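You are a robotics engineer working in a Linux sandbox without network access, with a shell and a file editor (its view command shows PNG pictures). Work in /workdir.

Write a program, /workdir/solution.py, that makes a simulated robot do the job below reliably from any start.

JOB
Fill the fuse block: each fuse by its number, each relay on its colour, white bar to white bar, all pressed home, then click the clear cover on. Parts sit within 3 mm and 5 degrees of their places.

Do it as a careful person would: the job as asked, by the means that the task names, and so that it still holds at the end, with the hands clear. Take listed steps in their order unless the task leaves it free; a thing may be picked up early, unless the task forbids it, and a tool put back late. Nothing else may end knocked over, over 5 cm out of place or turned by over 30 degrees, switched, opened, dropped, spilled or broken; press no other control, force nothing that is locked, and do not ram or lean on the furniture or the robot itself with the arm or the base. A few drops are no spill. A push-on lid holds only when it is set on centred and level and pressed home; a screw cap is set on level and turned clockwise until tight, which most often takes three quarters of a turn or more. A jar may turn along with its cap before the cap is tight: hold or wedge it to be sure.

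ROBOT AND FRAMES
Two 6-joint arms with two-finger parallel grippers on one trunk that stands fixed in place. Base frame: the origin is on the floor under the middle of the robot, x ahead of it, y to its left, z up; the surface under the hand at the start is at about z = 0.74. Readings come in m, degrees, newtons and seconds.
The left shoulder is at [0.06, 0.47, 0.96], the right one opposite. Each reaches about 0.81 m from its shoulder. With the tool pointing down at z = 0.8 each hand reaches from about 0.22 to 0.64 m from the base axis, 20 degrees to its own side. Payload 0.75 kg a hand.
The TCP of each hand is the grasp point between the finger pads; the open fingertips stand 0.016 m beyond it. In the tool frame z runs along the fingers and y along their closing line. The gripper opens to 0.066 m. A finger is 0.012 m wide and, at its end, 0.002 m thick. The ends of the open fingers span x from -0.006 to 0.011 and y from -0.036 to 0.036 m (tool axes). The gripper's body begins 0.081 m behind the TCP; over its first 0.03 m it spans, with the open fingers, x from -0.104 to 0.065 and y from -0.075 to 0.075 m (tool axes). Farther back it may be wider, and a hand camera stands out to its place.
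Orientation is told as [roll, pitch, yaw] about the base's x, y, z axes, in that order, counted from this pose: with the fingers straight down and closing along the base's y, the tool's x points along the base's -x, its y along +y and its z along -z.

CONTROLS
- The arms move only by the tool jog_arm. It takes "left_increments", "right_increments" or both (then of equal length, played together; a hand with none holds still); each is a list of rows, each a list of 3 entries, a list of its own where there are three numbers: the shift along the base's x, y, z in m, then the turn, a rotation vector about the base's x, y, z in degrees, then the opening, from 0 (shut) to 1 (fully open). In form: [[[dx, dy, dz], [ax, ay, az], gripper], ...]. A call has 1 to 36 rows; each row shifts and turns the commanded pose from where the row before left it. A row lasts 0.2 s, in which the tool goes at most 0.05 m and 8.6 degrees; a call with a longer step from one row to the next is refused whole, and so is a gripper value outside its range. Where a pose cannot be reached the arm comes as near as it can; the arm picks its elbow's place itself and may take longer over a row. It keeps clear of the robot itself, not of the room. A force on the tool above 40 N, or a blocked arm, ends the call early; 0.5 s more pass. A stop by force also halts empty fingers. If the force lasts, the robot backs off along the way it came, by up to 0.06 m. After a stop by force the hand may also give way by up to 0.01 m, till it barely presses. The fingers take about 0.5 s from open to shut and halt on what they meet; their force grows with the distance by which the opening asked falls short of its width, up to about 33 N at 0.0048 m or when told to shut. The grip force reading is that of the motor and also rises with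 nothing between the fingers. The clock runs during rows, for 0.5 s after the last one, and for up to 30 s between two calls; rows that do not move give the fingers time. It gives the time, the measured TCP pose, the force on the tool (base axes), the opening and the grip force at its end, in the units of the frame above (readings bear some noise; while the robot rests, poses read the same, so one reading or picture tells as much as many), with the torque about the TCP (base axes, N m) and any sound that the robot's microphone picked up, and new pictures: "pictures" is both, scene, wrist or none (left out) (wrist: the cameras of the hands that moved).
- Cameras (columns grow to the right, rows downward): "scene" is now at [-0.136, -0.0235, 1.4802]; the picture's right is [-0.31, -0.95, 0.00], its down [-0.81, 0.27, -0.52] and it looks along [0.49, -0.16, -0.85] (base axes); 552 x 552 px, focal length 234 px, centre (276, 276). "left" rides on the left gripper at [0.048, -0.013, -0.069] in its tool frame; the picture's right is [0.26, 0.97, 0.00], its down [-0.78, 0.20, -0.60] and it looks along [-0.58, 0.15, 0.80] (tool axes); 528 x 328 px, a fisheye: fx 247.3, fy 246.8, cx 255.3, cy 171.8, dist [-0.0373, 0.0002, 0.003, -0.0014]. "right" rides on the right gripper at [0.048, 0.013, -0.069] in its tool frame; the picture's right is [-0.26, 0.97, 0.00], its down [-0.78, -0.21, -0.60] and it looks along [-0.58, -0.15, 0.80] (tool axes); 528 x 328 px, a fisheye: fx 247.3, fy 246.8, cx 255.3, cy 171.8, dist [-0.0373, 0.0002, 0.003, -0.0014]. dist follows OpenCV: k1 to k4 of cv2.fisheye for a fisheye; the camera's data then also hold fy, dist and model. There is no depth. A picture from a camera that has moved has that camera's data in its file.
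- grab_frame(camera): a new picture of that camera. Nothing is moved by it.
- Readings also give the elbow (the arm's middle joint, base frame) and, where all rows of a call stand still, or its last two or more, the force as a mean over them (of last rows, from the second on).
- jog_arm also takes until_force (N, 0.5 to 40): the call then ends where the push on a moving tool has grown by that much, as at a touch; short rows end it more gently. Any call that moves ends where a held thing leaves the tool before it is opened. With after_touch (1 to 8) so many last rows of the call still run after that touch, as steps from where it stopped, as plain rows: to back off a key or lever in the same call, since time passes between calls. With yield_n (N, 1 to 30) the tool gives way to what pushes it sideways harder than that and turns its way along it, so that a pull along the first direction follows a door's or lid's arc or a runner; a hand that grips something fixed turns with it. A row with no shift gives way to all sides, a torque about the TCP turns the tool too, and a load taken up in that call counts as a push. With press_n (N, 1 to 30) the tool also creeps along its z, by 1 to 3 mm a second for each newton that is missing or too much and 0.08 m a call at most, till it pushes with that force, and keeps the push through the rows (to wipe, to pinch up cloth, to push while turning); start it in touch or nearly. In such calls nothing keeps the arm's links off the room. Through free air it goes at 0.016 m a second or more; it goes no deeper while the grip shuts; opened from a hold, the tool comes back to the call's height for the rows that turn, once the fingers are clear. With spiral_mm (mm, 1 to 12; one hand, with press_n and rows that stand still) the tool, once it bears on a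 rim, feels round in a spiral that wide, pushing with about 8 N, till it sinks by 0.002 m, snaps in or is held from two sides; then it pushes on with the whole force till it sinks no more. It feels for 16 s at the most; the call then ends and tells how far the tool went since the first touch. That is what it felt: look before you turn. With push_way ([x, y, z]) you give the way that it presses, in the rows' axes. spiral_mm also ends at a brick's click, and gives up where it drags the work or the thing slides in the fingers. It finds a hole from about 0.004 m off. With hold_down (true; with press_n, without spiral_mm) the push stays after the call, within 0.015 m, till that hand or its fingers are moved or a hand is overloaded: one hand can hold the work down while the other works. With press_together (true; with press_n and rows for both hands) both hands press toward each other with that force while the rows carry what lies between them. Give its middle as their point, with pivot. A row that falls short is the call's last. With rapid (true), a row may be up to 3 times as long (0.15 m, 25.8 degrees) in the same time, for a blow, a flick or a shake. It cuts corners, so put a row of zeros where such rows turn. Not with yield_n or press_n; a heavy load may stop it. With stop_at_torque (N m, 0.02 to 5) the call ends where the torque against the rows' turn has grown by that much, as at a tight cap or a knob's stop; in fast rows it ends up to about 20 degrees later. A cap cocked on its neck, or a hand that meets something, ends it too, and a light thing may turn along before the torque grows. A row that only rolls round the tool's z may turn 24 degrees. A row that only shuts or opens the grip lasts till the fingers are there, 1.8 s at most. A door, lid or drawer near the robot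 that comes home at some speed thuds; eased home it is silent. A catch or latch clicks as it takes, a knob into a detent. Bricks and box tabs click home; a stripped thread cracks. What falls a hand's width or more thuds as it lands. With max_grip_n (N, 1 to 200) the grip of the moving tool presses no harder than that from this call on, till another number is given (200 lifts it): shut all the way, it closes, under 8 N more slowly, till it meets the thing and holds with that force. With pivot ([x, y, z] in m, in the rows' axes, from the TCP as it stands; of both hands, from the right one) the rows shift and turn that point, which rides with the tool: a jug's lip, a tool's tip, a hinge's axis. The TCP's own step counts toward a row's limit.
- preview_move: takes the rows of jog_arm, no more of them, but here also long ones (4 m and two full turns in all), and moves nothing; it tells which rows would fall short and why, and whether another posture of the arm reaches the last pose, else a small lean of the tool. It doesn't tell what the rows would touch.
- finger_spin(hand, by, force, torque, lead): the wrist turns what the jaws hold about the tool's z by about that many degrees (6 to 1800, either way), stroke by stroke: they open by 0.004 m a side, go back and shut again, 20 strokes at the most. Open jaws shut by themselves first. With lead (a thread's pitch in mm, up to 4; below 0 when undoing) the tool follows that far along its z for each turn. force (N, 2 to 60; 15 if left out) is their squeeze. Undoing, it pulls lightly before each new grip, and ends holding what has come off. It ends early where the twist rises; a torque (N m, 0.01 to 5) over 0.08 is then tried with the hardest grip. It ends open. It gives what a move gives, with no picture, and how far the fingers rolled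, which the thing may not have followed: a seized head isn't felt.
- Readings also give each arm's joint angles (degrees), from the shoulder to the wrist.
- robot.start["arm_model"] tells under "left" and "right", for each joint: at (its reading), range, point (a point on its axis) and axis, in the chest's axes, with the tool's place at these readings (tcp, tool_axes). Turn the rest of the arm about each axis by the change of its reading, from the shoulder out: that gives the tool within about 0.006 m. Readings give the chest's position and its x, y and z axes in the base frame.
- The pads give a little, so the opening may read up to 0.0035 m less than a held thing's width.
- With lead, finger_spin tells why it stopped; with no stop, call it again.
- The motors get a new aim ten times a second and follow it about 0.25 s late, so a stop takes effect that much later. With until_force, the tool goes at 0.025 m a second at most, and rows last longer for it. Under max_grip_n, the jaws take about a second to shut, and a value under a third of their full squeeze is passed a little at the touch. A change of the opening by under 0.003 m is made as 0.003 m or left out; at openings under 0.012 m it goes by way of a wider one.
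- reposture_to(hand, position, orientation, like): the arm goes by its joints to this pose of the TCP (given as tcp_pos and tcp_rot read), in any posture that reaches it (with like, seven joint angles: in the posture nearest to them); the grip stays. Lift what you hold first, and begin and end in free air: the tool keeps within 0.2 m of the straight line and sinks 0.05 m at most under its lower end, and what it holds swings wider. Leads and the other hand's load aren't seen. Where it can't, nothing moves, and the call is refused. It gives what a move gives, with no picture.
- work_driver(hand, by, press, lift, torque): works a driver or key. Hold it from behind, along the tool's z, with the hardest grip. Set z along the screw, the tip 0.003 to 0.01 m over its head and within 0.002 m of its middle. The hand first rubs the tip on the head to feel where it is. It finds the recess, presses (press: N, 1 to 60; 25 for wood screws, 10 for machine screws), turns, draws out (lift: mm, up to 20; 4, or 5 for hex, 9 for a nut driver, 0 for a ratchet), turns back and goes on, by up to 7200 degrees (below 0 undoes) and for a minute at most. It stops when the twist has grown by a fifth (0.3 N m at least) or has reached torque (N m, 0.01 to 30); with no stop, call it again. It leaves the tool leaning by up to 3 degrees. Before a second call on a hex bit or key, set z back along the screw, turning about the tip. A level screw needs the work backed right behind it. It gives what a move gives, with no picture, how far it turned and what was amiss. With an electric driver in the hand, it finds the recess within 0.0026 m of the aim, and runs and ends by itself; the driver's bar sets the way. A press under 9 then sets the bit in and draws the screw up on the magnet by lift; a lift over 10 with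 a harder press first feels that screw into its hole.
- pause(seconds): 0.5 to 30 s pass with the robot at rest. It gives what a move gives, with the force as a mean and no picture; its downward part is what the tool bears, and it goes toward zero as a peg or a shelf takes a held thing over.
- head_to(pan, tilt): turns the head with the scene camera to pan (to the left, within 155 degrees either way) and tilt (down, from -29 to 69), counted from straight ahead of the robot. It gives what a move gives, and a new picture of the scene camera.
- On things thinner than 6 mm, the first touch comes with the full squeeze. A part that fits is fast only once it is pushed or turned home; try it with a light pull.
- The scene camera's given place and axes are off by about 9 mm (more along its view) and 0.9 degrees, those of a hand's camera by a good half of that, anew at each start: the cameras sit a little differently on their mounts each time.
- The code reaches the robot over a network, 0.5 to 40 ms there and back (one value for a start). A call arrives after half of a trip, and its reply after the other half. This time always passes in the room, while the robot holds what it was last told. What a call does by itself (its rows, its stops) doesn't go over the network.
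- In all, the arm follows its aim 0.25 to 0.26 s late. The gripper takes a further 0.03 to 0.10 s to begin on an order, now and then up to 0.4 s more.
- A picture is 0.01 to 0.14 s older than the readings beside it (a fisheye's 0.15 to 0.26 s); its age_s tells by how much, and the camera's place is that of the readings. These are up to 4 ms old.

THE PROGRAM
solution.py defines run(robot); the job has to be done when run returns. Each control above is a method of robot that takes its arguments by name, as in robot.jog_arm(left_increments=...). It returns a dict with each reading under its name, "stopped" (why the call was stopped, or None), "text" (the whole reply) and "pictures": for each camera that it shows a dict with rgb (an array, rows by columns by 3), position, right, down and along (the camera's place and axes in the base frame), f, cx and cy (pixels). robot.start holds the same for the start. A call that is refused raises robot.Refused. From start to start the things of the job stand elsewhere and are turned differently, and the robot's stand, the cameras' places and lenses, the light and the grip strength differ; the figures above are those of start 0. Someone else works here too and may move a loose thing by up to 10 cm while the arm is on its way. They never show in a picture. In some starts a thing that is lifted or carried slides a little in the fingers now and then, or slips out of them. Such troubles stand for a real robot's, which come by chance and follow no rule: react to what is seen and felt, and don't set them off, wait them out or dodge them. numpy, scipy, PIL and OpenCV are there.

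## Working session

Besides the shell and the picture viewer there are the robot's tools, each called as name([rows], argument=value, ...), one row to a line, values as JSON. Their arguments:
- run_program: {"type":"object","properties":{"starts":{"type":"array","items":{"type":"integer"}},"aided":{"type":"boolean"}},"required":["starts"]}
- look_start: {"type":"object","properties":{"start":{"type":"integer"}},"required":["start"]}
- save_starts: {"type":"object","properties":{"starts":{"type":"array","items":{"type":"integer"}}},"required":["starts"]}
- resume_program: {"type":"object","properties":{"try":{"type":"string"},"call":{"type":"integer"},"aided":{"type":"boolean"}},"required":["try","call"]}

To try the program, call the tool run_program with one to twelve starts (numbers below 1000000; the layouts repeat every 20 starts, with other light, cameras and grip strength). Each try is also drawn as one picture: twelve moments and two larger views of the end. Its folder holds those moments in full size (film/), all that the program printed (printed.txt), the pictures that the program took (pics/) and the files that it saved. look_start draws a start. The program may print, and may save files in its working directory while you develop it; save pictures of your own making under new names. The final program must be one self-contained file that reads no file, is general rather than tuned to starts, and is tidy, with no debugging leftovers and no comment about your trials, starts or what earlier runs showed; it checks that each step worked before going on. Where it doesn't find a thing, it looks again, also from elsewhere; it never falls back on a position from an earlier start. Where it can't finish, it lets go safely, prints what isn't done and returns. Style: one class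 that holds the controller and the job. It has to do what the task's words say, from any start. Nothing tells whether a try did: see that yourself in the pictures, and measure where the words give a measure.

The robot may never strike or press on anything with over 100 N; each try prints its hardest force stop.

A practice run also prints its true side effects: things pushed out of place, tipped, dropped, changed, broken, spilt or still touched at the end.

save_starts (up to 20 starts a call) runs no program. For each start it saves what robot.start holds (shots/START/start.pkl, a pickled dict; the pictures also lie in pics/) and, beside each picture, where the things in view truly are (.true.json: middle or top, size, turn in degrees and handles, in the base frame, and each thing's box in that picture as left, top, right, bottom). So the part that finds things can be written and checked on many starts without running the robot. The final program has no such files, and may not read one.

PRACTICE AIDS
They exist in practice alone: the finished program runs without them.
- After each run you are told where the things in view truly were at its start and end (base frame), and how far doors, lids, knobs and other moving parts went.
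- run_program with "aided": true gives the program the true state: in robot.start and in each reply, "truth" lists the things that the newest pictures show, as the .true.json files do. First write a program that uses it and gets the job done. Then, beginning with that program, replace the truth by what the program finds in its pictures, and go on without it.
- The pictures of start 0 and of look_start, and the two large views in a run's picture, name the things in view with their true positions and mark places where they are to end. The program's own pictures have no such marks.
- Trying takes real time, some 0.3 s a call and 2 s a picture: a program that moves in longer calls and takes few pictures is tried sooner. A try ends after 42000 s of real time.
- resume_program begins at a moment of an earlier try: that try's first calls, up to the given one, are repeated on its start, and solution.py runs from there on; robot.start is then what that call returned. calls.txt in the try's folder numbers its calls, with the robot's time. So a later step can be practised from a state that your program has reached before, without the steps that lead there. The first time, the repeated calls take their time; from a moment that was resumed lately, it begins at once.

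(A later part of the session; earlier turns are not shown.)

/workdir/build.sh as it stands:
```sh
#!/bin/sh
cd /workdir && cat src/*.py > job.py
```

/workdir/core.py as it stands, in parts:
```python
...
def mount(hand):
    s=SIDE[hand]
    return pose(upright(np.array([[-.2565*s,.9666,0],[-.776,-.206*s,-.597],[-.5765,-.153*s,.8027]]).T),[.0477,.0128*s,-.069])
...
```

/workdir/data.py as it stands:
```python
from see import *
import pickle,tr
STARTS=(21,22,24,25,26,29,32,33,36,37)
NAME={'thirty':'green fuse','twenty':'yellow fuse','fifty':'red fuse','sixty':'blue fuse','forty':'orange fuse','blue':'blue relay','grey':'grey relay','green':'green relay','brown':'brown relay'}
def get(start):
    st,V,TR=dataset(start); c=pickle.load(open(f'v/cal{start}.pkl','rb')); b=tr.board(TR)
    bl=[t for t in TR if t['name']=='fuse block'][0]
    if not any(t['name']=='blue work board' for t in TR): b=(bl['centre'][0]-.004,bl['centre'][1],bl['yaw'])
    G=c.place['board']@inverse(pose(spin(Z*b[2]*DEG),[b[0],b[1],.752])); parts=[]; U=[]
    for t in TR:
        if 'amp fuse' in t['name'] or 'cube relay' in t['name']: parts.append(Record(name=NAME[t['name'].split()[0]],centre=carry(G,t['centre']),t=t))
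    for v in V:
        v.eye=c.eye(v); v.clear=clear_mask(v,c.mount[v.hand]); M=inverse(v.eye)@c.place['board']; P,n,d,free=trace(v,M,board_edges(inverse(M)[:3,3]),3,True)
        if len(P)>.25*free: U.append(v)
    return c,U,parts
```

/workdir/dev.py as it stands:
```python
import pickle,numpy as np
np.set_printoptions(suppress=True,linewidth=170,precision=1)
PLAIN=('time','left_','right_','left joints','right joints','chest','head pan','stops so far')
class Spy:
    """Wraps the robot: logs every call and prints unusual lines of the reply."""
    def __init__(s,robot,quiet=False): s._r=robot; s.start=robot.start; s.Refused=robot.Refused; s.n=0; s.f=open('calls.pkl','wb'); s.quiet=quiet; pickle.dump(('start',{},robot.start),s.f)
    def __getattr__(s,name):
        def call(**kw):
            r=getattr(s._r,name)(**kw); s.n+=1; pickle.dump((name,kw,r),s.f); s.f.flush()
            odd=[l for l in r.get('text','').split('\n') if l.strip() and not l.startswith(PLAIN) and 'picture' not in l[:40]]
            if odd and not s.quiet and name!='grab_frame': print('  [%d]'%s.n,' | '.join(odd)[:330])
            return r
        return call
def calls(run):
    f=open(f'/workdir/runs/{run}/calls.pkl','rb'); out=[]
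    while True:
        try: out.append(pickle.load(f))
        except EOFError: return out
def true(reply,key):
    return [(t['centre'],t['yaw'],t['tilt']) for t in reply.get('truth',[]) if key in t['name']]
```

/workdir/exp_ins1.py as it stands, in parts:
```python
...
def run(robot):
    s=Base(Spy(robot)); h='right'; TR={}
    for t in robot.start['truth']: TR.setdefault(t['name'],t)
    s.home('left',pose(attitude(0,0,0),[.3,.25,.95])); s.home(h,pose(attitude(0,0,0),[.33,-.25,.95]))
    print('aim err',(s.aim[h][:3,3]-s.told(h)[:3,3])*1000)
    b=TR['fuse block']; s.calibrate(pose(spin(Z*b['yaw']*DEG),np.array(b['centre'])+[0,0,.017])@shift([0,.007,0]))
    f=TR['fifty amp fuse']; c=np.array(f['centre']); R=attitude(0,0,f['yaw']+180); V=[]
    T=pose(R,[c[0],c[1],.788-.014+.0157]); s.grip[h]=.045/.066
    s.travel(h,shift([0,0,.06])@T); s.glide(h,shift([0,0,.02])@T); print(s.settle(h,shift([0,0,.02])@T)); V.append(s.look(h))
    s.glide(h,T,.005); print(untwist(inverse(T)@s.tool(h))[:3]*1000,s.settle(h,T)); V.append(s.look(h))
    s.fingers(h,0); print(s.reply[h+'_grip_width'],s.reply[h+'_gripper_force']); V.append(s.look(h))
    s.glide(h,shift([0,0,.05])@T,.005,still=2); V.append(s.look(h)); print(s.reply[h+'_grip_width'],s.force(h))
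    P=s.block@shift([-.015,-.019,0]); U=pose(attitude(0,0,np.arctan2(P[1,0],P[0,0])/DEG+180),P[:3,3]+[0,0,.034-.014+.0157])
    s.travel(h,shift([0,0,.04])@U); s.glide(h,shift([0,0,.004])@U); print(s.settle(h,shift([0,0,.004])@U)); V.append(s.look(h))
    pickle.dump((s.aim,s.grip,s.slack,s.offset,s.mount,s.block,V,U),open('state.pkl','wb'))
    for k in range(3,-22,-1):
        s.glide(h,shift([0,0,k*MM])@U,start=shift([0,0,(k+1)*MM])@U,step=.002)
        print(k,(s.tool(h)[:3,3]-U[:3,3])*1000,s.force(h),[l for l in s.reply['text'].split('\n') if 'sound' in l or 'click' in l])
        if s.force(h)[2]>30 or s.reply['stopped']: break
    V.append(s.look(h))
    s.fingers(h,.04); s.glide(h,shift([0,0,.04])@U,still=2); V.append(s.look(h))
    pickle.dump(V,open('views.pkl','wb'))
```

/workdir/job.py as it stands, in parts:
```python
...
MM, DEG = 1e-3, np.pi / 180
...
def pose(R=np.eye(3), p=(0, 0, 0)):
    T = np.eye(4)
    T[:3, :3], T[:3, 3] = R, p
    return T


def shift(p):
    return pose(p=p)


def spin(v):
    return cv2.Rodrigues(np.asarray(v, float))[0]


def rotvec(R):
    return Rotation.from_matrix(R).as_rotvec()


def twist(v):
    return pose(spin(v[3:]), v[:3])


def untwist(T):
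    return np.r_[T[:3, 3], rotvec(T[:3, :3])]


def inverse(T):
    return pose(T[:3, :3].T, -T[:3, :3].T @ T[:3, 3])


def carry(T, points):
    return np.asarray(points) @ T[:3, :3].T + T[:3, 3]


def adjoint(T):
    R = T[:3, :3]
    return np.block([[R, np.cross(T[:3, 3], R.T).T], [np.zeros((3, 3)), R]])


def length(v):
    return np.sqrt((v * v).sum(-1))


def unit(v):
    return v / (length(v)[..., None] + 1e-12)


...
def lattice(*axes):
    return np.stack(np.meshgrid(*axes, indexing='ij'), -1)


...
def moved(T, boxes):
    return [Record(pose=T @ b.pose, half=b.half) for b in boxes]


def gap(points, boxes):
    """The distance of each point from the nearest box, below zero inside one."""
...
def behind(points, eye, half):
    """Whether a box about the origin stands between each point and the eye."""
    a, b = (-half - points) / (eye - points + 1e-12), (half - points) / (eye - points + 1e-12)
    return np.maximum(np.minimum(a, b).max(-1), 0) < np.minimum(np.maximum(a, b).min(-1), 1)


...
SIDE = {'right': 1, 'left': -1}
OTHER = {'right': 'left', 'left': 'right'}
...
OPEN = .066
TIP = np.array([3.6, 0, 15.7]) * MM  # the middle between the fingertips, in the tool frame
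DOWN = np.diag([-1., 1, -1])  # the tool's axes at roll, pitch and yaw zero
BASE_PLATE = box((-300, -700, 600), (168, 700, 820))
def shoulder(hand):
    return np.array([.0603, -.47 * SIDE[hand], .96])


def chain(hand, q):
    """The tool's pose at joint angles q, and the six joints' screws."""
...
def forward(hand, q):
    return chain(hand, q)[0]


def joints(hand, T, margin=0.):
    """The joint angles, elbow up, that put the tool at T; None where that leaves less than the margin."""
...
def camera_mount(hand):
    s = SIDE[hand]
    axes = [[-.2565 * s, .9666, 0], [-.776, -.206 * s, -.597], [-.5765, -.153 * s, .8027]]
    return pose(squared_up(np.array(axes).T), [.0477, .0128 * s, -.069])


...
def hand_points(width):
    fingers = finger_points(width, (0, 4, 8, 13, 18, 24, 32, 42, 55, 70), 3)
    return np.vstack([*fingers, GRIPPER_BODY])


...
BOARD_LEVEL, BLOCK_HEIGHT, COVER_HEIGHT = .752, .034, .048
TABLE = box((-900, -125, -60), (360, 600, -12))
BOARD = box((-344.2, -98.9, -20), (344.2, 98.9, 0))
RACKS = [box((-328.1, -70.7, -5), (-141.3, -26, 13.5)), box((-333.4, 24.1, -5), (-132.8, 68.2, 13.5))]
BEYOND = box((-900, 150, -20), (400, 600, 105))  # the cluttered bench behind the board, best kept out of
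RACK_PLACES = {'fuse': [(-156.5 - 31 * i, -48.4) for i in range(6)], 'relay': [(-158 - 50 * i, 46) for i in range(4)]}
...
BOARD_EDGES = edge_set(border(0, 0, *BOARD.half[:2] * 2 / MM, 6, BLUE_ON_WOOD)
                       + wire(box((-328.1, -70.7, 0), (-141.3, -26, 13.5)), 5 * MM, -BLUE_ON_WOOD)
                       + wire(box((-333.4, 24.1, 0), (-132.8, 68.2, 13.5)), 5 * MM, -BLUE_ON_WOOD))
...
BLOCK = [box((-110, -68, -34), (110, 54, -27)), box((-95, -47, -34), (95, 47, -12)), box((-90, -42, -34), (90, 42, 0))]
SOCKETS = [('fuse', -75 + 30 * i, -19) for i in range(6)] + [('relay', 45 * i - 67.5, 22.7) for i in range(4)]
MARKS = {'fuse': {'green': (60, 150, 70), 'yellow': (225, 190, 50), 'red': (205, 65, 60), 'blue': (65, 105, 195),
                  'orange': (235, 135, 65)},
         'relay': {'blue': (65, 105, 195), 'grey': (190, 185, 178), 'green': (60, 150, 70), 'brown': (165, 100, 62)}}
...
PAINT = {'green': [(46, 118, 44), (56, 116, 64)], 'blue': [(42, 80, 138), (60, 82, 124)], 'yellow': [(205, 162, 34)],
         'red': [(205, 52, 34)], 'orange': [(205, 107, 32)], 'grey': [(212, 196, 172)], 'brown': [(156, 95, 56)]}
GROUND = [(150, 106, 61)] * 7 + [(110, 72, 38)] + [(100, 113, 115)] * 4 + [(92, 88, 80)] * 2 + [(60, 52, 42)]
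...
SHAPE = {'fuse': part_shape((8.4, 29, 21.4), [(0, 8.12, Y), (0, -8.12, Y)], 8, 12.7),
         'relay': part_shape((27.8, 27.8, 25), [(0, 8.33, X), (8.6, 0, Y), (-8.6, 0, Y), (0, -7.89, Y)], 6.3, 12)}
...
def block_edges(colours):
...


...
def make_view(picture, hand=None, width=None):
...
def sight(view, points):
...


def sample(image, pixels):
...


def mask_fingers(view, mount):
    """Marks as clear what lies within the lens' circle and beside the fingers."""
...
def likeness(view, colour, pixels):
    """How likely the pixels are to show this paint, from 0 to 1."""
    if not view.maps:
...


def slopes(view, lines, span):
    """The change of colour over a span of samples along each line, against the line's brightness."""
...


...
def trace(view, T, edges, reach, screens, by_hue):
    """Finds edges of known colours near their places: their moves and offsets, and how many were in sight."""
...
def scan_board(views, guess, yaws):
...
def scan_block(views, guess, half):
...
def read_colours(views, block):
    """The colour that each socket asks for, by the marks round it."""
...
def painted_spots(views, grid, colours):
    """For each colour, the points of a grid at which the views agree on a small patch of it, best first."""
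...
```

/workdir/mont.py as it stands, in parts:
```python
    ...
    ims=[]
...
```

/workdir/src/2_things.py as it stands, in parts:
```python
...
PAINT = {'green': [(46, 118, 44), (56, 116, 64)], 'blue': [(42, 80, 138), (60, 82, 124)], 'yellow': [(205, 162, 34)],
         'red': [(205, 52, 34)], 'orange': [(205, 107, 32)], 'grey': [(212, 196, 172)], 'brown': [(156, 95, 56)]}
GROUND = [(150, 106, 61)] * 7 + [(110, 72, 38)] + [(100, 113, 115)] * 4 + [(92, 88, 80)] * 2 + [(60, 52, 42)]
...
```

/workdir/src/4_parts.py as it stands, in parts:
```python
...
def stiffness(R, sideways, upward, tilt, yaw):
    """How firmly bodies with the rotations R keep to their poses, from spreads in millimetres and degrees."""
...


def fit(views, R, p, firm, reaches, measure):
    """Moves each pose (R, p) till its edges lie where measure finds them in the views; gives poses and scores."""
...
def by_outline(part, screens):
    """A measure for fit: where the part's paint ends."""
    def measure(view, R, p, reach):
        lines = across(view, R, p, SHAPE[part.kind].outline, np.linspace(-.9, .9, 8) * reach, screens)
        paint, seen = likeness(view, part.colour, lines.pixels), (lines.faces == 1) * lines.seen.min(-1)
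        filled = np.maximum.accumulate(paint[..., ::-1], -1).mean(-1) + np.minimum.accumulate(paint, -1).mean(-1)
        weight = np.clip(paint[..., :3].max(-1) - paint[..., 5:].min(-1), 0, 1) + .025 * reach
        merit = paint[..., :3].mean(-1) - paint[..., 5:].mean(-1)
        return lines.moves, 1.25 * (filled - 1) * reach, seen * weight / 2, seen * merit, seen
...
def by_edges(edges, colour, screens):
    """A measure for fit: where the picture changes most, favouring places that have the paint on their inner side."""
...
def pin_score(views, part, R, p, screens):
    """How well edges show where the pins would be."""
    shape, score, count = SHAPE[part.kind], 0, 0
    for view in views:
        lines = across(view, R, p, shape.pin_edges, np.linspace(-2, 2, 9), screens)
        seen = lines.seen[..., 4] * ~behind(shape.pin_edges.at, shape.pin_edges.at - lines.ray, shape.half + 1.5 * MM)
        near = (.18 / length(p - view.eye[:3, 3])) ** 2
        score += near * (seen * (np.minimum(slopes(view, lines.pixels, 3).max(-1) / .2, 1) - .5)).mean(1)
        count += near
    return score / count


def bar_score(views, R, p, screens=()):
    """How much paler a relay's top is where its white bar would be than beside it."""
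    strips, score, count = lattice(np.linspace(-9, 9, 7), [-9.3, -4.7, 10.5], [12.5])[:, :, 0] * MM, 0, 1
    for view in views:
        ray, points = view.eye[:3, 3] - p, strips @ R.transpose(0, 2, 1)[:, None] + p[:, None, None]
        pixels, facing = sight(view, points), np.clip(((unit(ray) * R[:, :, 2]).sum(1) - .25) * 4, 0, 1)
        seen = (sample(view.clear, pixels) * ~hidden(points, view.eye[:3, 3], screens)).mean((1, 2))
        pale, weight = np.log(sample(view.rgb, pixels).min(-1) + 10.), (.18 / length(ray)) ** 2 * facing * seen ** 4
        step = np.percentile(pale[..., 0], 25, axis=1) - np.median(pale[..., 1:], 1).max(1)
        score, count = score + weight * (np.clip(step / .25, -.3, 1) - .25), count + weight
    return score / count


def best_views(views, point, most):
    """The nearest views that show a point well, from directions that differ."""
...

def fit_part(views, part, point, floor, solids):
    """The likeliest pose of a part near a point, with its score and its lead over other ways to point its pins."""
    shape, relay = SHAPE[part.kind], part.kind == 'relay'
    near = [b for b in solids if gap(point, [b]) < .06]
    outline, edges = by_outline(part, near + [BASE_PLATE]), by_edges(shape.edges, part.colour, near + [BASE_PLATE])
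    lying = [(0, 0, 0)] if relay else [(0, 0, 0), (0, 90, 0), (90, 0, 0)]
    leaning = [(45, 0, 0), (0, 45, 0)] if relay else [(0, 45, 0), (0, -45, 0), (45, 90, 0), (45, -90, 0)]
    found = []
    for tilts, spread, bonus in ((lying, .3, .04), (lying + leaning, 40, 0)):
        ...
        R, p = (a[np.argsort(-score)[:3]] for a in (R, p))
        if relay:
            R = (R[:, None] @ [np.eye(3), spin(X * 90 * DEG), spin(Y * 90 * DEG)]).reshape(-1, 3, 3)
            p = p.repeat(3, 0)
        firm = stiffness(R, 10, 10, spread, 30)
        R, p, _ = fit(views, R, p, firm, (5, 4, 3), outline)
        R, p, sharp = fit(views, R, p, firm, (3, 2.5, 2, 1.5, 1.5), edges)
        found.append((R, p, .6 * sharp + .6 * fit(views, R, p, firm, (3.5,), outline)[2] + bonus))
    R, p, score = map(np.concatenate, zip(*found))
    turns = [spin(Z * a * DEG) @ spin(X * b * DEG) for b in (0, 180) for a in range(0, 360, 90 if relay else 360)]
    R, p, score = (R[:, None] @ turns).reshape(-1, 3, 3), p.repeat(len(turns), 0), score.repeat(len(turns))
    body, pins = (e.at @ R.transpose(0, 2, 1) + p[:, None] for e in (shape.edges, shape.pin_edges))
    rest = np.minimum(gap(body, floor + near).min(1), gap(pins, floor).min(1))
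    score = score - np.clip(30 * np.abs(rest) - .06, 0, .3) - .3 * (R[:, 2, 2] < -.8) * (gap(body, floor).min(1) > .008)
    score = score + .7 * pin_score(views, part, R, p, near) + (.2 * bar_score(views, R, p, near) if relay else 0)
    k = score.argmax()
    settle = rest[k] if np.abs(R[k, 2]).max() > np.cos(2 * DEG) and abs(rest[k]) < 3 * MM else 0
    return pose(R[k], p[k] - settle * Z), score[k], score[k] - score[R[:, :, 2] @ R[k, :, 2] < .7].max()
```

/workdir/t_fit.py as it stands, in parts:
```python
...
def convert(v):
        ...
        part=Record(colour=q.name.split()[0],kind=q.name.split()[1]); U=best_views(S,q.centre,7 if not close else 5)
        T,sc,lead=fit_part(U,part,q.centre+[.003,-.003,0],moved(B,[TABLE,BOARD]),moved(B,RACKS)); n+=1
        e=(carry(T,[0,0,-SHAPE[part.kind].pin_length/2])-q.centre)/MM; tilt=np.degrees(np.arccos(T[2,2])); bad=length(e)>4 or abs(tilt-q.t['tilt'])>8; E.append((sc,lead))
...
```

View /workdir/v/m.png

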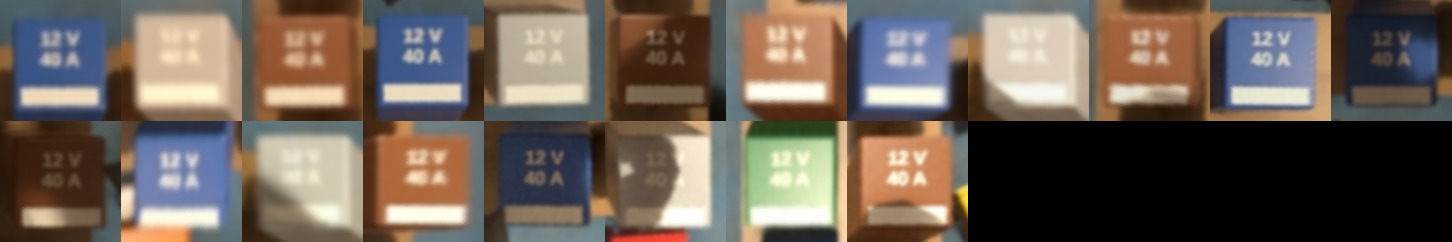

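```bash
cd /workdir && python3 - <<'E'
s=open('src/4_parts.py').read()
s=s.replace('''lattice(np.linspace(-9, 9, 7), [-9.3, -4.7, 10.5], [12.5])''','''lattice(np.linspace(-9, 9, 7), [-10.3, -4.7, 11], [12.5])''')
s=s.replace('''        filled = np.maximum.acc''','''        if part.kind == 'relay':
            paint = np.maximum(paint, .6 * likeness(view, 'grey', lines.pixels) * (np.arange(8) < 5))
        filled = np.maximum.acc''')
s=s.replace("(.2 * bar_score","(.35 * bar_score")
a=s.index("def fit_part"); b=s.index("    R, p, score = map(np.concatenate, zip(*found))")
s=s[:a]+'''def fit_part(views, part, point, board, solids):
    """The likeliest pose of a part near a point, with its score and its lead over other ways to point its pins."""
    shape, relay, floor = SHAPE[part.kind], part.kind == 'relay', moved(board, [TABLE, BOARD])
    near = [b for b in solids if gap(point, [b]) < .06] + [BASE_PLATE]
    outline, edges = by_outline(part, near), by_edges(shape.edges, part.colour, near)

    def sharpened(R, p, firm, bonus):
        R, p, sharp = fit(views, R, p, firm, (3, 2.5, 2, 1.5, 1.5), edges)
        return R, p, .6 * sharp + .6 * fit(views, R, p, firm, (3.5,), outline)[2] + bonus

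    found = []
    for x, y in RACK_PLACES[part.kind]:
        T = board @ pose(spin(Z * 0), [x * MM, y * MM, .0135 + shape.half[2]])
        if length(T[:3, 3] - point) < .02:
            found.append(sharpened(T[None, :3, :3], T[None, :3, 3], stiffness(T[None, :3, :3], .5, .2, .2, 1), .1))
    level = [(0, 0)] if relay else [(0, 0), (0, 90), (90, 0)]
    leaning = [(45, 0), (0, 45)] if relay else [(0, 45), (0, -45), (45, 90), (-45, 90)]
    for tilts, spread, bonus in ((level, .3, .04), (level + leaning, 40, 0)):
        R = np.array([spin(Z * yaw * DEG) @ spin(X * a * DEG) @ spin(Y * b * DEG) for a, b in tilts
                      for yaw in (range(0, 90, 18 if bonus else 30) if relay else range(0, 180, 30))])
        R, p, score = fit(views, R, np.tile(point, (len(R), 1)), stiffness(R, 20, 10, spread, 60), (12, 10, 8, 6, 5),
                          outline)
        R, p = (a[np.argsort(-score)[:3]] for a in (R, p))
        if relay:
            R = (R[:, None] @ [np.eye(3), spin(X * 90 * DEG), spin(Y * 90 * DEG)]).reshape(-1, 3, 3)
            p = p.repeat(3, 0)
        firm = stiffness(R, 10, 10, spread, 30)
        found.append(sharpened(*fit(views, R, p, firm, (5, 4, 3), outline)[:2], firm, bonus))
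'''+s[b:]
s=s.replace("pose(spin(Z * 0), [x * MM, y * MM, .0135 + shape.half[2]])","shift([x * MM, y * MM, .0135 + shape.half[2]])")
open('src/4_parts.py','w').write(s)
s=open('t_fit.py').read().replace("moved(B,[TABLE,BOARD]),moved(B,RACKS)","B,moved(B,RACKS)").replace("-9.3,","-10.3,"); open('t_fit.py','w').write(s)
E
./build.sh; python3 t_fit.py 0; python3 t_fit.py 1
```

```text
32 grey relay   sc 0.94 lead 0.03 [ 5.6  9.1 -0.1] 90/90 BAD
36 green relay  sc 1.02 lead 0.06 [ 0.3 -0.3 -1.4] 58/57 
36 blue fuse    sc 1.04 lead 0.05 [-0.2  0.2 -0.3] 85/83 
100 0.23833817720413208 [[0.77, 0.15], [0.93, 0.22], [1.09, 0.36]]
29 blue relay   sc 0.84 lead 0.06 [ 1.2 -0.8  0. ] 90/90 
29 grey relay   sc 0.76 lead 0.01 [ 4.7 10.3  0. ] 90/90 BAD
32 grey relay   sc 0.93 lead 0.01 [ 5.7  9.2 -0.1] 90/90 BAD
33 grey relay   sc 0.87 lead 0.05 [-0.3  0.4 -0.1] 90/90 
100 0.2057335638999939 [[0.73, 0.15], [0.88, 0.26], [1.07, 0.39]]
```

```bash
cd /workdir && cat > t_pin.py <<'E'
from t_fit import *
C={'relay':[],'fuse':[]}; W=[]
for start in data.STARTS:
    c,V,parts=data.get(start); S=[convert(v) for v in V if v.tag not in('block','cover')]; B=c.place['board']
    for q in parts:
        if q.t['tilt']<20: continue
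        part=Record(colour=q.name.split()[0],kind=q.name.split()[1]); U=best_views(S,q.centre,7); sh=SHAPE[part.kind]
        T,sc,lead=fit_part(U,part,q.centre,B,moved(B,RACKS))
        if length(carry(T,[0,0,-.006])-q.centre)>.004: continue
        P=np.array([[x*MM,y*MM,-sh.half[2]-t*sh.pin_length] for x,y,w in sh.pins for t in(.4,.7)]); N=np.array([np.cross(w,Z) for x,y,w in sh.pins for t in(.4,.7)])
        for v in U:
            eye=carry(inverse(T),v.eye[:3,3]); uv=sight(v,carry(T,P)); ok=(sample(v.clear,uv)>0)&~behind(P,eye,sh.half+.001)&(np.abs((unit(eye-P)*N).sum(1))>.5)
            C[part.kind]+=list(sample(v.rgb,uv)[ok])
im=np.full((800,1600,3),255,np.uint8)
for k,(name,P) in enumerate(C.items()):
    P=np.array(P,float); top=P.max(1)+12; u=(P[:,0]-P[:,1])/top; w=(P[:,1]-P[:,2])/top
    for a,b,col in zip(u,w,P): cv2.circle(im,(int(800*k+200+a*900),int(650-b*900)),3,tuple(int(x) for x in col[::-1]),-1)
    for g in set(GROUND)|{PAINT['yellow'][0],PAINT['grey'][0]}: t=max(g)+12; cv2.circle(im,(int(800*k+200+(g[0]-g[1])/t*900),int(650-(g[1]-g[2])/t*900)),14,(255,0,0),2)
    o=np.argsort(P.max(1)); n=len(o); print(name,n,*[np.median(P[o[int(a*n):int(b*n)]],0).astype(int) for a,b in((0,.1),(.1,.3),(.3,.5),(.5,.7),(.7,.9),(.9,1))])
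cv2.imwrite('v/m.png',cv2.resize(im,None,fx=.6,fy=.6,interpolation=cv2.INTER_AREA))
E
python3 t_pin.py
```

```text
relay 533 [39 22  5] [58 37 13] [76 49 19] [94 60 25] [135  90  39] [244 221 141]
fuse 454 [60 42 29] [78 59 45] [94 73 53] [111  91  70] [148 125 102] [254 249 225]
```

View /workdir/v/m.png

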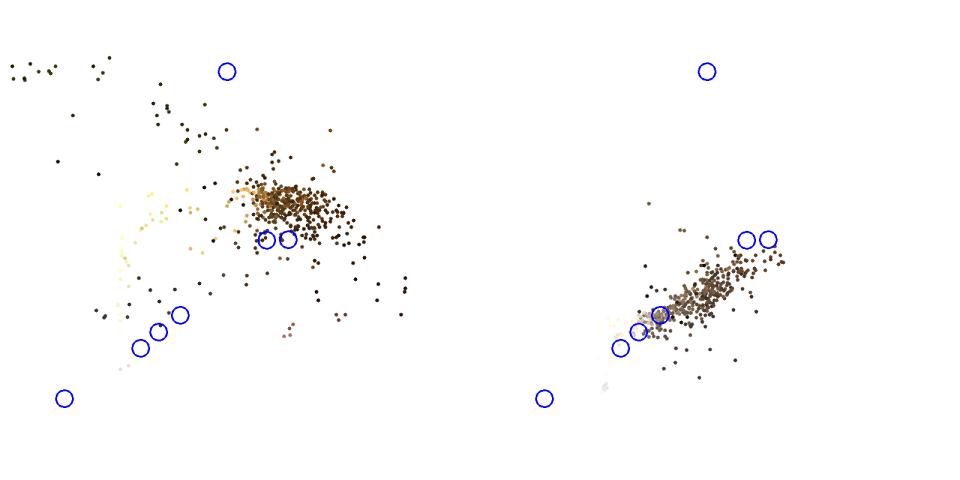

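```bash
cd /workdir && python3 - <<'E'
s=open('src/2_things.py').read()
s=s.replace("""'brown': [(156, 95, 56)]}""","""'brown': [(156, 95, 56)],
         'brass': [(118, 79, 30)]}""")
open('src/2_things.py','w').write(s)
s=open('src/4_parts.py').read()
s=s.replace('''    """How well edges show where the pins would be."""''','''    """How well edges, and for a relay brass, show where the pins would be."""''')
s=s.replace('''        score += near * (seen * (np.minimum(slopes(view, lines.pixels, 3).max(-1) / .2, 1) - .5)).mean(1)
        count += near
''','''        merit = np.minimum(slopes(view, lines.pixels, 3).max(-1) / .2, 1) - .5
        if part.kind == 'relay':
            merit += .7 * (likeness(view, 'brass', lines.pixels[:, :, :4]).max(-1) - .35)
        score, count = score + near * (seen * merit).mean(1), count + near
''')
s=s.replace("np.clip(((unit(ray) * R[:, :, 2]).sum(1) - .25) * 4, 0, 1)","np.clip(((unit(ray) * R[:, :, 2]).sum(1) - .35) * 4, 0, 1)").replace("[-10.3, -4.7, 11]","[-10, -4.7, 11]")
open('src/4_parts.py','w').write(s)
E
./build.sh; python3 t_fit.py 0; python3 t_fit.py 1
```

```text
24 blue relay   sc 1.02 lead 0.08 [ 0.7 -0.6 -0. ] 119/119 
33 grey relay   sc 1.02 lead 0.07 [-0.3  0.1  0. ] 90/90 
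36 blue fuse    sc 1.04 lead 0.05 [-0.2  0.2 -0.3] 85/83 
100 0.22803986072540283 [[0.77, 0.16], [0.95, 0.23], [1.11, 0.4]]
32 grey relay   sc 1.06 lead 0.07 [-0.6 -1.  -0.1] 90/90 
33 grey relay   sc 0.99 lead 0.02 [-5.6 11.2 -0. ] 90/90 BAD
100 0.19917218923568725 [[0.72, 0.16], [0.91, 0.26], [1.15, 0.45]]
```

```bash
cd /workdir && cat > src/5_control.py <<'E'
# ------------------------------------------------------------------------------------------------------------- the job

SAFE_LEVEL = .835  # nothing on or near the board reaches this high
PARKED = {'left': pose(spin(Z * -30 * DEG) @ DOWN, (.29, .36, .97)),
          'right': pose(spin(Z * 15 * DEG) @ DOWN, (.31, -.40, .97))}
ARM_SPREAD = np.r_[np.array([1, 1.5, 1.5, 2, 2.5, 2.5]) * DEG, [4 * MM] * 3, [.6 * DEG] * 3]
VIEW_SPREAD = np.diag(np.r_[[.35 * MM] * 3, [.12 * DEG] * 3] ** 2)

# Looks as (x, y on the board in mm, side of the camera round the board's z, slant, distance), in degrees and mm.
SURVEY = {'right': [(0, 0, -90, 20, 230), (-20, 10, -10, 35, 190), (0, 10, 70, 20, 210), (170, 0, -130, 25, 240),
                    (-160, -20, -90, 25, 210), (-150, 90, -30, 35, 210), (-130, 110, 50, 25, 210)],
          'left': [(-170, 0, -90, 20, 230), (-200, 80, -150, 35, 210), (-270, -30, 150, 25, 210),
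                   (-290, 60, -90, 25, 220), (-340, 70, 170, 35, 210), (-390, -30, -60, 15, 220),
                   (-400, 70, -100, 30, 220), (-390, 10, 70, 30, 210)]}
WIDE_SURVEY = {'right': [(x, y, side, 25, 240) for x in (-200, -70, 70, 220) for y, side in ((-60, 0), (170, -80))],
               'left': [(x, y, side, 25, 240) for x in (-560, -470, -340, -220) for y, side in ((-50, 180), (150, -90))]}


class FuseBlockJob:
    """Drives the two arms and does the job. A step that fails raises RuntimeError with the reason."""

    def __init__(self, robot):
        self.robot, self.reply = robot, robot.start
        self.aim = {hand: self.told(hand) for hand in SIDE}
        self.grip = {hand: 1. for hand in SIDE}
        self.bias = {hand: np.zeros(6) for hand in SIDE}  # learnt part of the gap between the joints' aims and angles
        self.offset = {hand: np.zeros(6) for hand in SIDE}  # true joint angles less their readings
        self.mount = {hand: camera_mount(hand) for hand in SIDE}
        self.place = {'board': None, 'block': None}
        self.doubt = np.diag(np.r_[ARM_SPREAD, ARM_SPREAD, np.ones(12)] ** 2)  # of offsets, mounts and places
        self.edges = {'board': BOARD_EDGES, 'block': block_edges([None] * len(SOCKETS))}
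        self.parts = []
        self.held = {hand: None for hand in SIDE}

    # ------------------------------------------------------------------------------------------------------- the arms

    def told(self, hand):
        turn = Rotation.from_euler('xyz', self.reply[hand + '_tcp_rot'], degrees=True).as_matrix()
        return pose(turn @ DOWN, self.reply[hand + '_tcp_pos'])

    def solve(self, hand, T):
        """The joint angles for a pose, or for the nearest one toward the shoulder."""
        inward = unit((shoulder(hand) - T[:3, 3] + .2 * T[:3, 2]))
        for back in np.arange(0, .05, .001):
            q = joints(hand, shift(inward * back) @ T, 0 if back else -.005)
            if q is not None:
                return q
        raise RuntimeError(f'the {hand} arm does not reach there')

    def angles(self, hand):
        return self.solve(hand, self.told(hand))

    def tool(self, hand):
        return forward(hand, self.angles(hand) + self.offset[hand])

    def force(self, hand):
        return np.array(self.reply[hand + '_contact_force'])

    def width(self, hand):
        return self.reply[hand + '_grip_width']

    def reposture(self, hand, T):
        """Goes to a pose in free air, which also makes the arm's aim known."""
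        turn = Rotation.from_matrix(T[:3, :3] @ DOWN).as_euler('xyz', degrees=True)
        self.reply = self.robot.reposture_to(hand=hand, position=T[:3, 3].tolist(), orientation=turn.tolist())
        self.aim[hand] = self.told(hand) if self.reply['stopped'] else T

    def send(self, hand, aims, still=0, **options):
        """Plays the rows that lead through some aims; gives the reason of a stop, or None."""
        rows = []
        for T in aims:
            step, turn = T[:3, 3] - self.aim[hand][:3, 3], rotvec(T[:3, :3] @ self.aim[hand][:3, :3].T) / DEG
            count = int(max(length(step) / .049, length(turn) / 8.5)) + 1
            rows += [[(step / count).tolist(), (turn / count).tolist(), self.grip[hand]]] * count
            self.aim[hand] = T
        rows += [[[0, 0, 0], [0, 0, 0], self.grip[hand]]] * still
        for k in range(0, len(rows), 36):
            self.reply = self.robot.jog_arm(**{hand + '_increments': rows[k:k + 36]}, **options)
            if self.reply['stopped']:
                self.aim[hand] = self.told(hand)
                return self.reply['stopped']
        return None

    def lead(self, hand, q, way):
        """The aim that brings the joints to q against gravity and their friction, when they move this way."""
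        T, screws = chain(hand, q)
        lever = (screws[:3] + np.cross(screws[3:].T, T[:3, 3] - .1 * T[:3, 2]).T)[2]
        sag = np.array([.05, 2.55 * lever[1], 1.85 * lever[2], 0, .05, 0])
        friction = np.array([.27, 1.65 * abs(lever[1]), .55, .19, .19, .25])
        return forward(hand, q + self.bias[hand] + (sag + friction * np.clip(way, -1, 1)) * DEG)

    def through(self, hand, poses, **options):
        """Sends the tool through true poses."""
        path = [self.angles(hand)] + [self.solve(hand, T) - self.offset[hand] for T in poses]
        return self.send(hand, [self.lead(hand, q, (q - path[max(k - 5, 0)]) / (.1 * DEG))
                                for k, q in enumerate(path) if k], **options)

    def glide(self, hand, T, step=.01, **options):
        """Moves the tool along a straight line."""
        start = self.tool(hand)
        way, turn = T[:3, 3] - start[:3, 3], rotvec(T[:3, :3] @ start[:3, :3].T)
        count = int(max(length(way) / step, length(turn) / (6 * DEG))) + 1
        return self.through(hand, [pose(spin(turn * t) @ start[:3, :3], start[:3, 3] + way * t)
                                   for t in np.arange(1, count + 1) / count], **options)

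    def lift_to_safety(self, hand, T):
        """The pose above T at which the hand and what it holds clear everything."""
        points = hand_points(OPEN * self.grip[hand])
        if self.held[hand]:
            points = np.vstack([points, carry(self.held[hand].hold, self.held[hand].points)])
        return shift(Z * max(0, SAFE_LEVEL - carry(T, points)[:, 2].min())) @ T

    def travel(self, hand, T):
        """Moves the tool up, over everything and down to a pose."""
        self.bias[hand] *= .3
        start, end = self.lift_to_safety(hand, self.tool(hand)), self.lift_to_safety(hand, T)
        first, last = self.solve(hand, start), self.solve(hand, end)
        count = int(max(np.abs(last - first).max() / (7.5 * DEG), length(end[:3, 3] - start[:3, 3]) / .035)) + 1
        path = [start]
        for t in np.arange(1, count + 1) / count:
            over = forward(hand, first + (last - first) * t)
            over[2, 3] = start[2, 3] + (end[2, 3] - start[2, 3]) * t
            path.append(self.lift_to_safety(hand, over))
        if end[2, 3] > T[2, 3] + .005:
            path += [end] + [shift(Z * (end[2, 3] - T[2, 3]) * t) @ T for t in (.6, .25, 0)]
        stop = self.through(hand, path + [T])
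        if stop or length(self.tool(hand)[:3, 3] - T[:3, 3]) > .025:
            raise RuntimeError(f'the {hand} arm did not get through: {stop}')

    def settle(self, hand, T, within=1 * MM, tries=5):
        """Works the joints through their friction till the tool stands at a pose."""
        goal = self.solve(hand, T) - self.offset[hand]
        for _ in range(tries):
            off = untwist(inverse(T) @ self.tool(hand))
            if length(off[:3]) < within and length(off[3:]) < DEG:
                return
            wrong = goal - self.angles(hand)
            moving = np.abs(wrong) > np.array([.05, .05, .05, .15, .12, .25]) * DEG
            aim = np.where(moving, self.solve(hand, self.lead(hand, goal, np.sign(wrong))),
                           self.solve(hand, self.aim[hand]))
            stop = self.send(hand, [forward(hand, aim)])
            if stop:
                raise RuntimeError(f'the {hand} arm was stopped: {stop}')
            self.bias[hand] += moving * np.clip(.6 * (goal - self.angles(hand)), -.3 * DEG, .3 * DEG)

    def fingers(self, hand, width):
        self.grip[hand] = min(1., width / OPEN)
        self.send(hand, [], still=1)

    def park(self, hand):
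        if length(self.tool(hand)[:3, 3] - PARKED[hand][:3, 3]) > .04:
            self.travel(hand, PARKED[hand])

    # --------------------------------------------------------------------------------------------------------- seeing

    def look(self, hand):
        """A view from a hand's camera, taken at rest."""
        for _ in range(4):
            before = self.told(hand)
            self.send(hand, [], still=1, pictures='wrist')
            change = untwist(inverse(before) @ self.told(hand))
            if length(change[:3]) < 1.5 * MM and length(change[3:]) < .5 * DEG:
                break
        view = make_view(self.reply['pictures'][hand], hand, self.width(hand))
        view.q = self.angles(hand) if view.q is None else view.q
        self.update_eye(view)
        return view

    def update_eye(self, view):
        view.eye = forward(view.hand, view.q + self.offset[view.hand]) @ self.mount[view.hand]
        mask_fingers(view, self.mount[view.hand])

    def floor(self):
        return moved(self.place['board'], [TABLE, BOARD])

    def solids(self, without=None):
        """The boxes of all that stands on the table."""
        boxes = moved(self.place['board'], RACKS)
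        if self.place['block'] is not None:
            boxes += moved(self.place['block'], BLOCK)
        for part in self.parts:
            if part is not without and part.seated:
                boxes += moved(self.socket(part), SHAPE[part.kind].boxes[:1])
            elif part is not without and part.pose is not None:
                boxes += moved(part.pose, SHAPE[part.kind].boxes)
        return boxes

    def socket(self, part):
        _, x, y = SOCKETS[part.number]
        return self.place['block'] @ shift([x * MM, y * MM, SHAPE[part.kind].half[2] + .2 * MM])

    def viewpoint(self, hand, target, side, slant, distance):
        """The tool pose that shows a target above the fingertips from one side; None if the arm cannot go there."""
        R = spin(Z * (side - 180) * DEG) @ spin(Y * (28 - slant) * DEG) @ DOWN
        lens = self.mount[hand][:3, 3]
        T = pose(R, target - R @ (lens + unit(TIP - lens) * distance))
        points = carry(T, hand_points(OPEN))
        free = points[:, 2].min() > .795 and gap(points, self.solids() + [BASE_PLATE]).min() > .018 \
            and gap(points, moved(self.place['board'], [BEYOND])).min() > 0
        return T if free and joints(hand, T, 6 * DEG) is not None else None

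    def sweep(self, looks):
        """Takes each of the looks, or the nearest that the arm can take."""
        views, board = [], self.place['board']
        yaw = np.arctan2(board[1, 0], board[0, 0]) / DEG
        changes = sorted(((turn, lean, back) for turn in range(-75, 76, 15) for lean in (-10, 0, 10, 20, 30)
                          for back in (0, 30, 60)), key=lambda c: abs(c[0]) / 15 + abs(c[1]) / 7 + c[2] / 25)
        for hand, rows in looks.items():
            self.park(OTHER[hand])
            self.grip[hand] = 1.
            for x, y, side, slant, distance in rows:
                target = carry(board, [x * MM, y * MM, .01])
                poses = (self.viewpoint(hand, target, yaw + side + turn, slant + lean, (distance + back) * MM)
                         for turn, lean, back in changes)
                T = next((T for T in poses if T is not None), None)
                if T is not None:
                    self.travel(hand, T)
                    views.append(self.look(hand))
        return views

    def loosen(self, name, sideways, upward, yaw):
        """Allows that the board or the block has moved by so many millimetres and degrees."""
        k = 24 + 6 * list(self.place).index(name)
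        self.doubt[k:k + 6, k:k + 6] += np.diag(np.r_[np.array([sideways, sideways, upward]) * MM, 0, 0, yaw * DEG] ** 2)

    def guess(self, name, T, sideways, yaw):
        """Starts the place of the board or the block anew."""
        k = 24 + 6 * list(self.place).index(name)
        self.place[name], self.doubt[k:k + 6], self.doubt[:, k:k + 6] = T, 0, 0
        self.doubt[k + 3, k + 3] = self.doubt[k + 4, k + 4] = (.05 * DEG) ** 2
        self.loosen(name, sideways, .2, yaw)

    def calibrate(self, views, names, reaches, keep=True):
        """Fits the arms' offsets, the cameras' mounts and the things' places to the edges in some views.

        Gives for each thing the share of its edges in sight that were found.
        """
        prior, total = np.linalg.inv(self.doubt), np.zeros(36)
        screens = [BASE_PLATE] + self.solids()[len(RACKS):]
        for reach in reaches:
            H, b, tally = prior.copy(), -prior @ total, {name: np.array([0, 30]) for name in names}
            for view, name in ((view, name) for view in views for name in names):
                back = inverse(self.place[name])
                if name == 'block' and length(carry(back, view.eye[:3, 3])) > .3:
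                    continue
                holding = self.held[view.hand]
                boxes = moved(view.eye @ inverse(self.mount[view.hand]) @ holding.hold, holding.boxes) if holding else []
                moves, offset, count = trace(view, self.place[name], self.edges[name], reach, screens + boxes,
                                             name == 'board')
                tally[name] += (np.abs(offset) < 1.2).sum(), count
                if len(offset) < 15:
                    continue
                weight = 1 / (1 + (offset / (.35 * reach)) ** 2) ** 2 / (.5 * reach) ** 2
                firm, from_camera = moves.T @ (moves * weight[:, None]), adjoint(back @ view.eye)
                soft = np.linalg.inv(np.eye(6) + firm @ from_camera @ VIEW_SPREAD @ from_camera.T)
                A, k, j = np.zeros((6, 36)), 12 * list(SIDE).index(view.hand), 24 + 6 * list(self.place).index(name)
                A[:, k:k + 6] = -adjoint(back) @ chain(view.hand, view.q + self.offset[view.hand])[1]
                A[:, k + 6:k + 12], A[:, j:j + 6] = -from_camera, np.eye(6)
                H, b = H + A.T @ soft @ firm @ A, b + A.T @ soft @ moves.T @ (weight * offset)
            step = np.linalg.solve(H, b)
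            total += step
            for hand, change in zip(SIDE, step[:24].reshape(2, 12)):
                self.offset[hand], self.mount[hand] = self.offset[hand] + change[:6], self.mount[hand] @ twist(change[6:])
            for name, change in zip(self.place, step[24:].reshape(2, 6)):
                if self.place[name] is not None:
                    self.place[name] = self.place[name] @ twist(change)
            for view in views:
                self.update_eye(view)
        if keep:
            self.doubt = np.linalg.inv(H)
        return {name: found / count for name, (found, count) in tally.items()}

    def survey(self):
        """Finds the board, the block and the parts, and calibrates the arms on the way."""
        for hand in SIDE:
            self.park(hand)
        scene = make_view(self.robot.head_to(pan=-15, tilt=55)['pictures']['scene'])
        self.place['block'] = None
        self.place['board'] = scan_board([scene], pose(spin(Z * -90 * DEG), (.35, -.15, BOARD_LEVEL)), range(-30, 31, 2))
        views = self.sweep(SURVEY)
        self.guess('board', scan_board(views, self.place['board'], range(-4, 5)), 20, 3)
        if self.calibrate(views, ['board'], (26, 22, 18, 14, 10, 7, 5, 4, 3), keep=False)['board'] < .3:
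            raise RuntimeError('the work board is not found')
        above = self.place['board'] @ shift(Z * BLOCK_HEIGHT)
        near = sorted(views, key=lambda view: length(view.eye[:3, 3] - above[:3, 3]))[:4]
        self.guess('block', scan_block(near, above, .26), 3, 2)
        self.calibrate(views, ['board', 'block'], (5, 4, 3), keep=False)
        if not self.parts:
            colours = read_colours(near, self.place['block'])
            self.edges['block'] = block_edges([MARKS[kind][colour] for (kind, _, _), colour in zip(SOCKETS, colours)])
            self.parts = [Record(number=k, kind=SOCKETS[k][0], colour=colour, name=f'{colour} {SOCKETS[k][0]}',
                                 pose=None, seated=False, sure=False, views=[], tries=0)
                          for k, colour in enumerate(colours)]
        self.found = self.calibrate(views, ['board', 'block'], (3, 2, 2))
        if self.found['block'] < .25:
            raise RuntimeError('the fuse block is not found')
        for part in self.parts:
            part.pose = None
        self.find_parts(views)
        return views

    def find_parts(self, views):
        """Looks in some views for the parts whose places are not known."""
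        missing = [part for part in self.parts[::-1] if not part.seated and part.pose is None]
        grid = lattice(np.arange(-620, 340, 4), np.arange(-125, 250, 4), [-5, 4, 14, 26]) * MM
        spots = painted_spots(views, carry(self.place['board'], grid), {part.colour for part in missing})
        for part in missing:
            solids, best, tried = self.solids(part), (.55, None), 0
            for point in spots[part.colour]:
                chosen = best_views(views, point, 6)
                if len(chosen) < 2 or gap(point, solids[len(RACKS):]) < 1 * MM:
                    continue
                T, score, lead = fit_part(chosen, part, point, self.place['board'], solids)
                if score > best[0] and gap(T[:3, 3], solids) > 2 * MM:
                    best = score, T, lead, chosen
                tried += 1
                if tried == 5 or best[0] > .85:
                    break
            if best[1] is not None:
                part.score, part.pose, part.lead, part.views = best
                part.sure = False
E
cat > src/7_end.py <<'E'


def run(robot):
    FuseBlockJob(robot).run()
E
./build.sh
cat > solution.py <<'E'
import sys,pickle,time; sys.path.insert(0,'/workdir')
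from job import *
from dev import *
def run(robot):
    s=FuseBlockJob(Spy(robot)); t0=time.process_time()
    for h in SIDE: s.reposture(h,PARKED[h])
    try: V=s.survey()
    except RuntimeError as e: print('FAIL',e); return
    print('views',len(V),'cpu %.1f'%(time.process_time()-t0),'time',s.reply['time'],s.found,[p.colour for p in s.parts])
    TR={}
    for _,_,r in calls_here():
        for t in r.get('truth',[]): TR[t['name'],tuple(t.get('centre',[]))]=t
    report(s,list(TR.values()))
    s.robot=None; pickle.dump((s,V),open('state.pkl','wb'))
E
cat >> dev.py <<'E'
def calls_here():
    import os; return calls(os.path.basename(os.getcwd()))
NAME={'thirty':'green fuse','twenty':'yellow fuse','fifty':'red fuse','sixty':'blue fuse','forty':'orange fuse','blue':'blue relay','grey':'grey relay','green':'green relay','brown':'brown relay'}
def true_parts(TR): return [(NAME[t['name'].split()[0]],t) for t in TR if 'amp fuse' in t['name'] or 'cube relay' in t['name']]
def report(s,TR):
    import job as J
    b=[t for t in TR if t['name']=='fuse block'][0]; B=s.place['block']; d=J.carry(B,[0,-.007,-.017])-b['centre']
    print('block err',d*1000,'yaw %.1f/%s'%(np.degrees(np.arctan2(B[1,0],B[0,0])),b['yaw']),*[s.offset[h]/J.DEG for h in J.SIDE])
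    for p in s.parts:
        if p.pose is None: print(p.name,'MISSING'); continue
        c=J.carry(p.pose,[0,0,-J.SHAPE[p.kind].pin_length/2]); t=min((t for n,t in true_parts(TR) if n==p.name),key=lambda t:J.length(c-t['centre'])); e=(c-t['centre']-d)*1000; tilt=np.degrees(np.arccos(p.pose[2,2]))
        if J.length(e)>2.5 or abs(tilt-t['tilt'])>6 or p.score<.7 or p.lead<.05: print(' ',p.name,'sc %.2f lead %.2f'%(p.score,p.lead),e,'%.0f/%d'%(tilt,t['tilt']))
E
```

```text
(no output)
```

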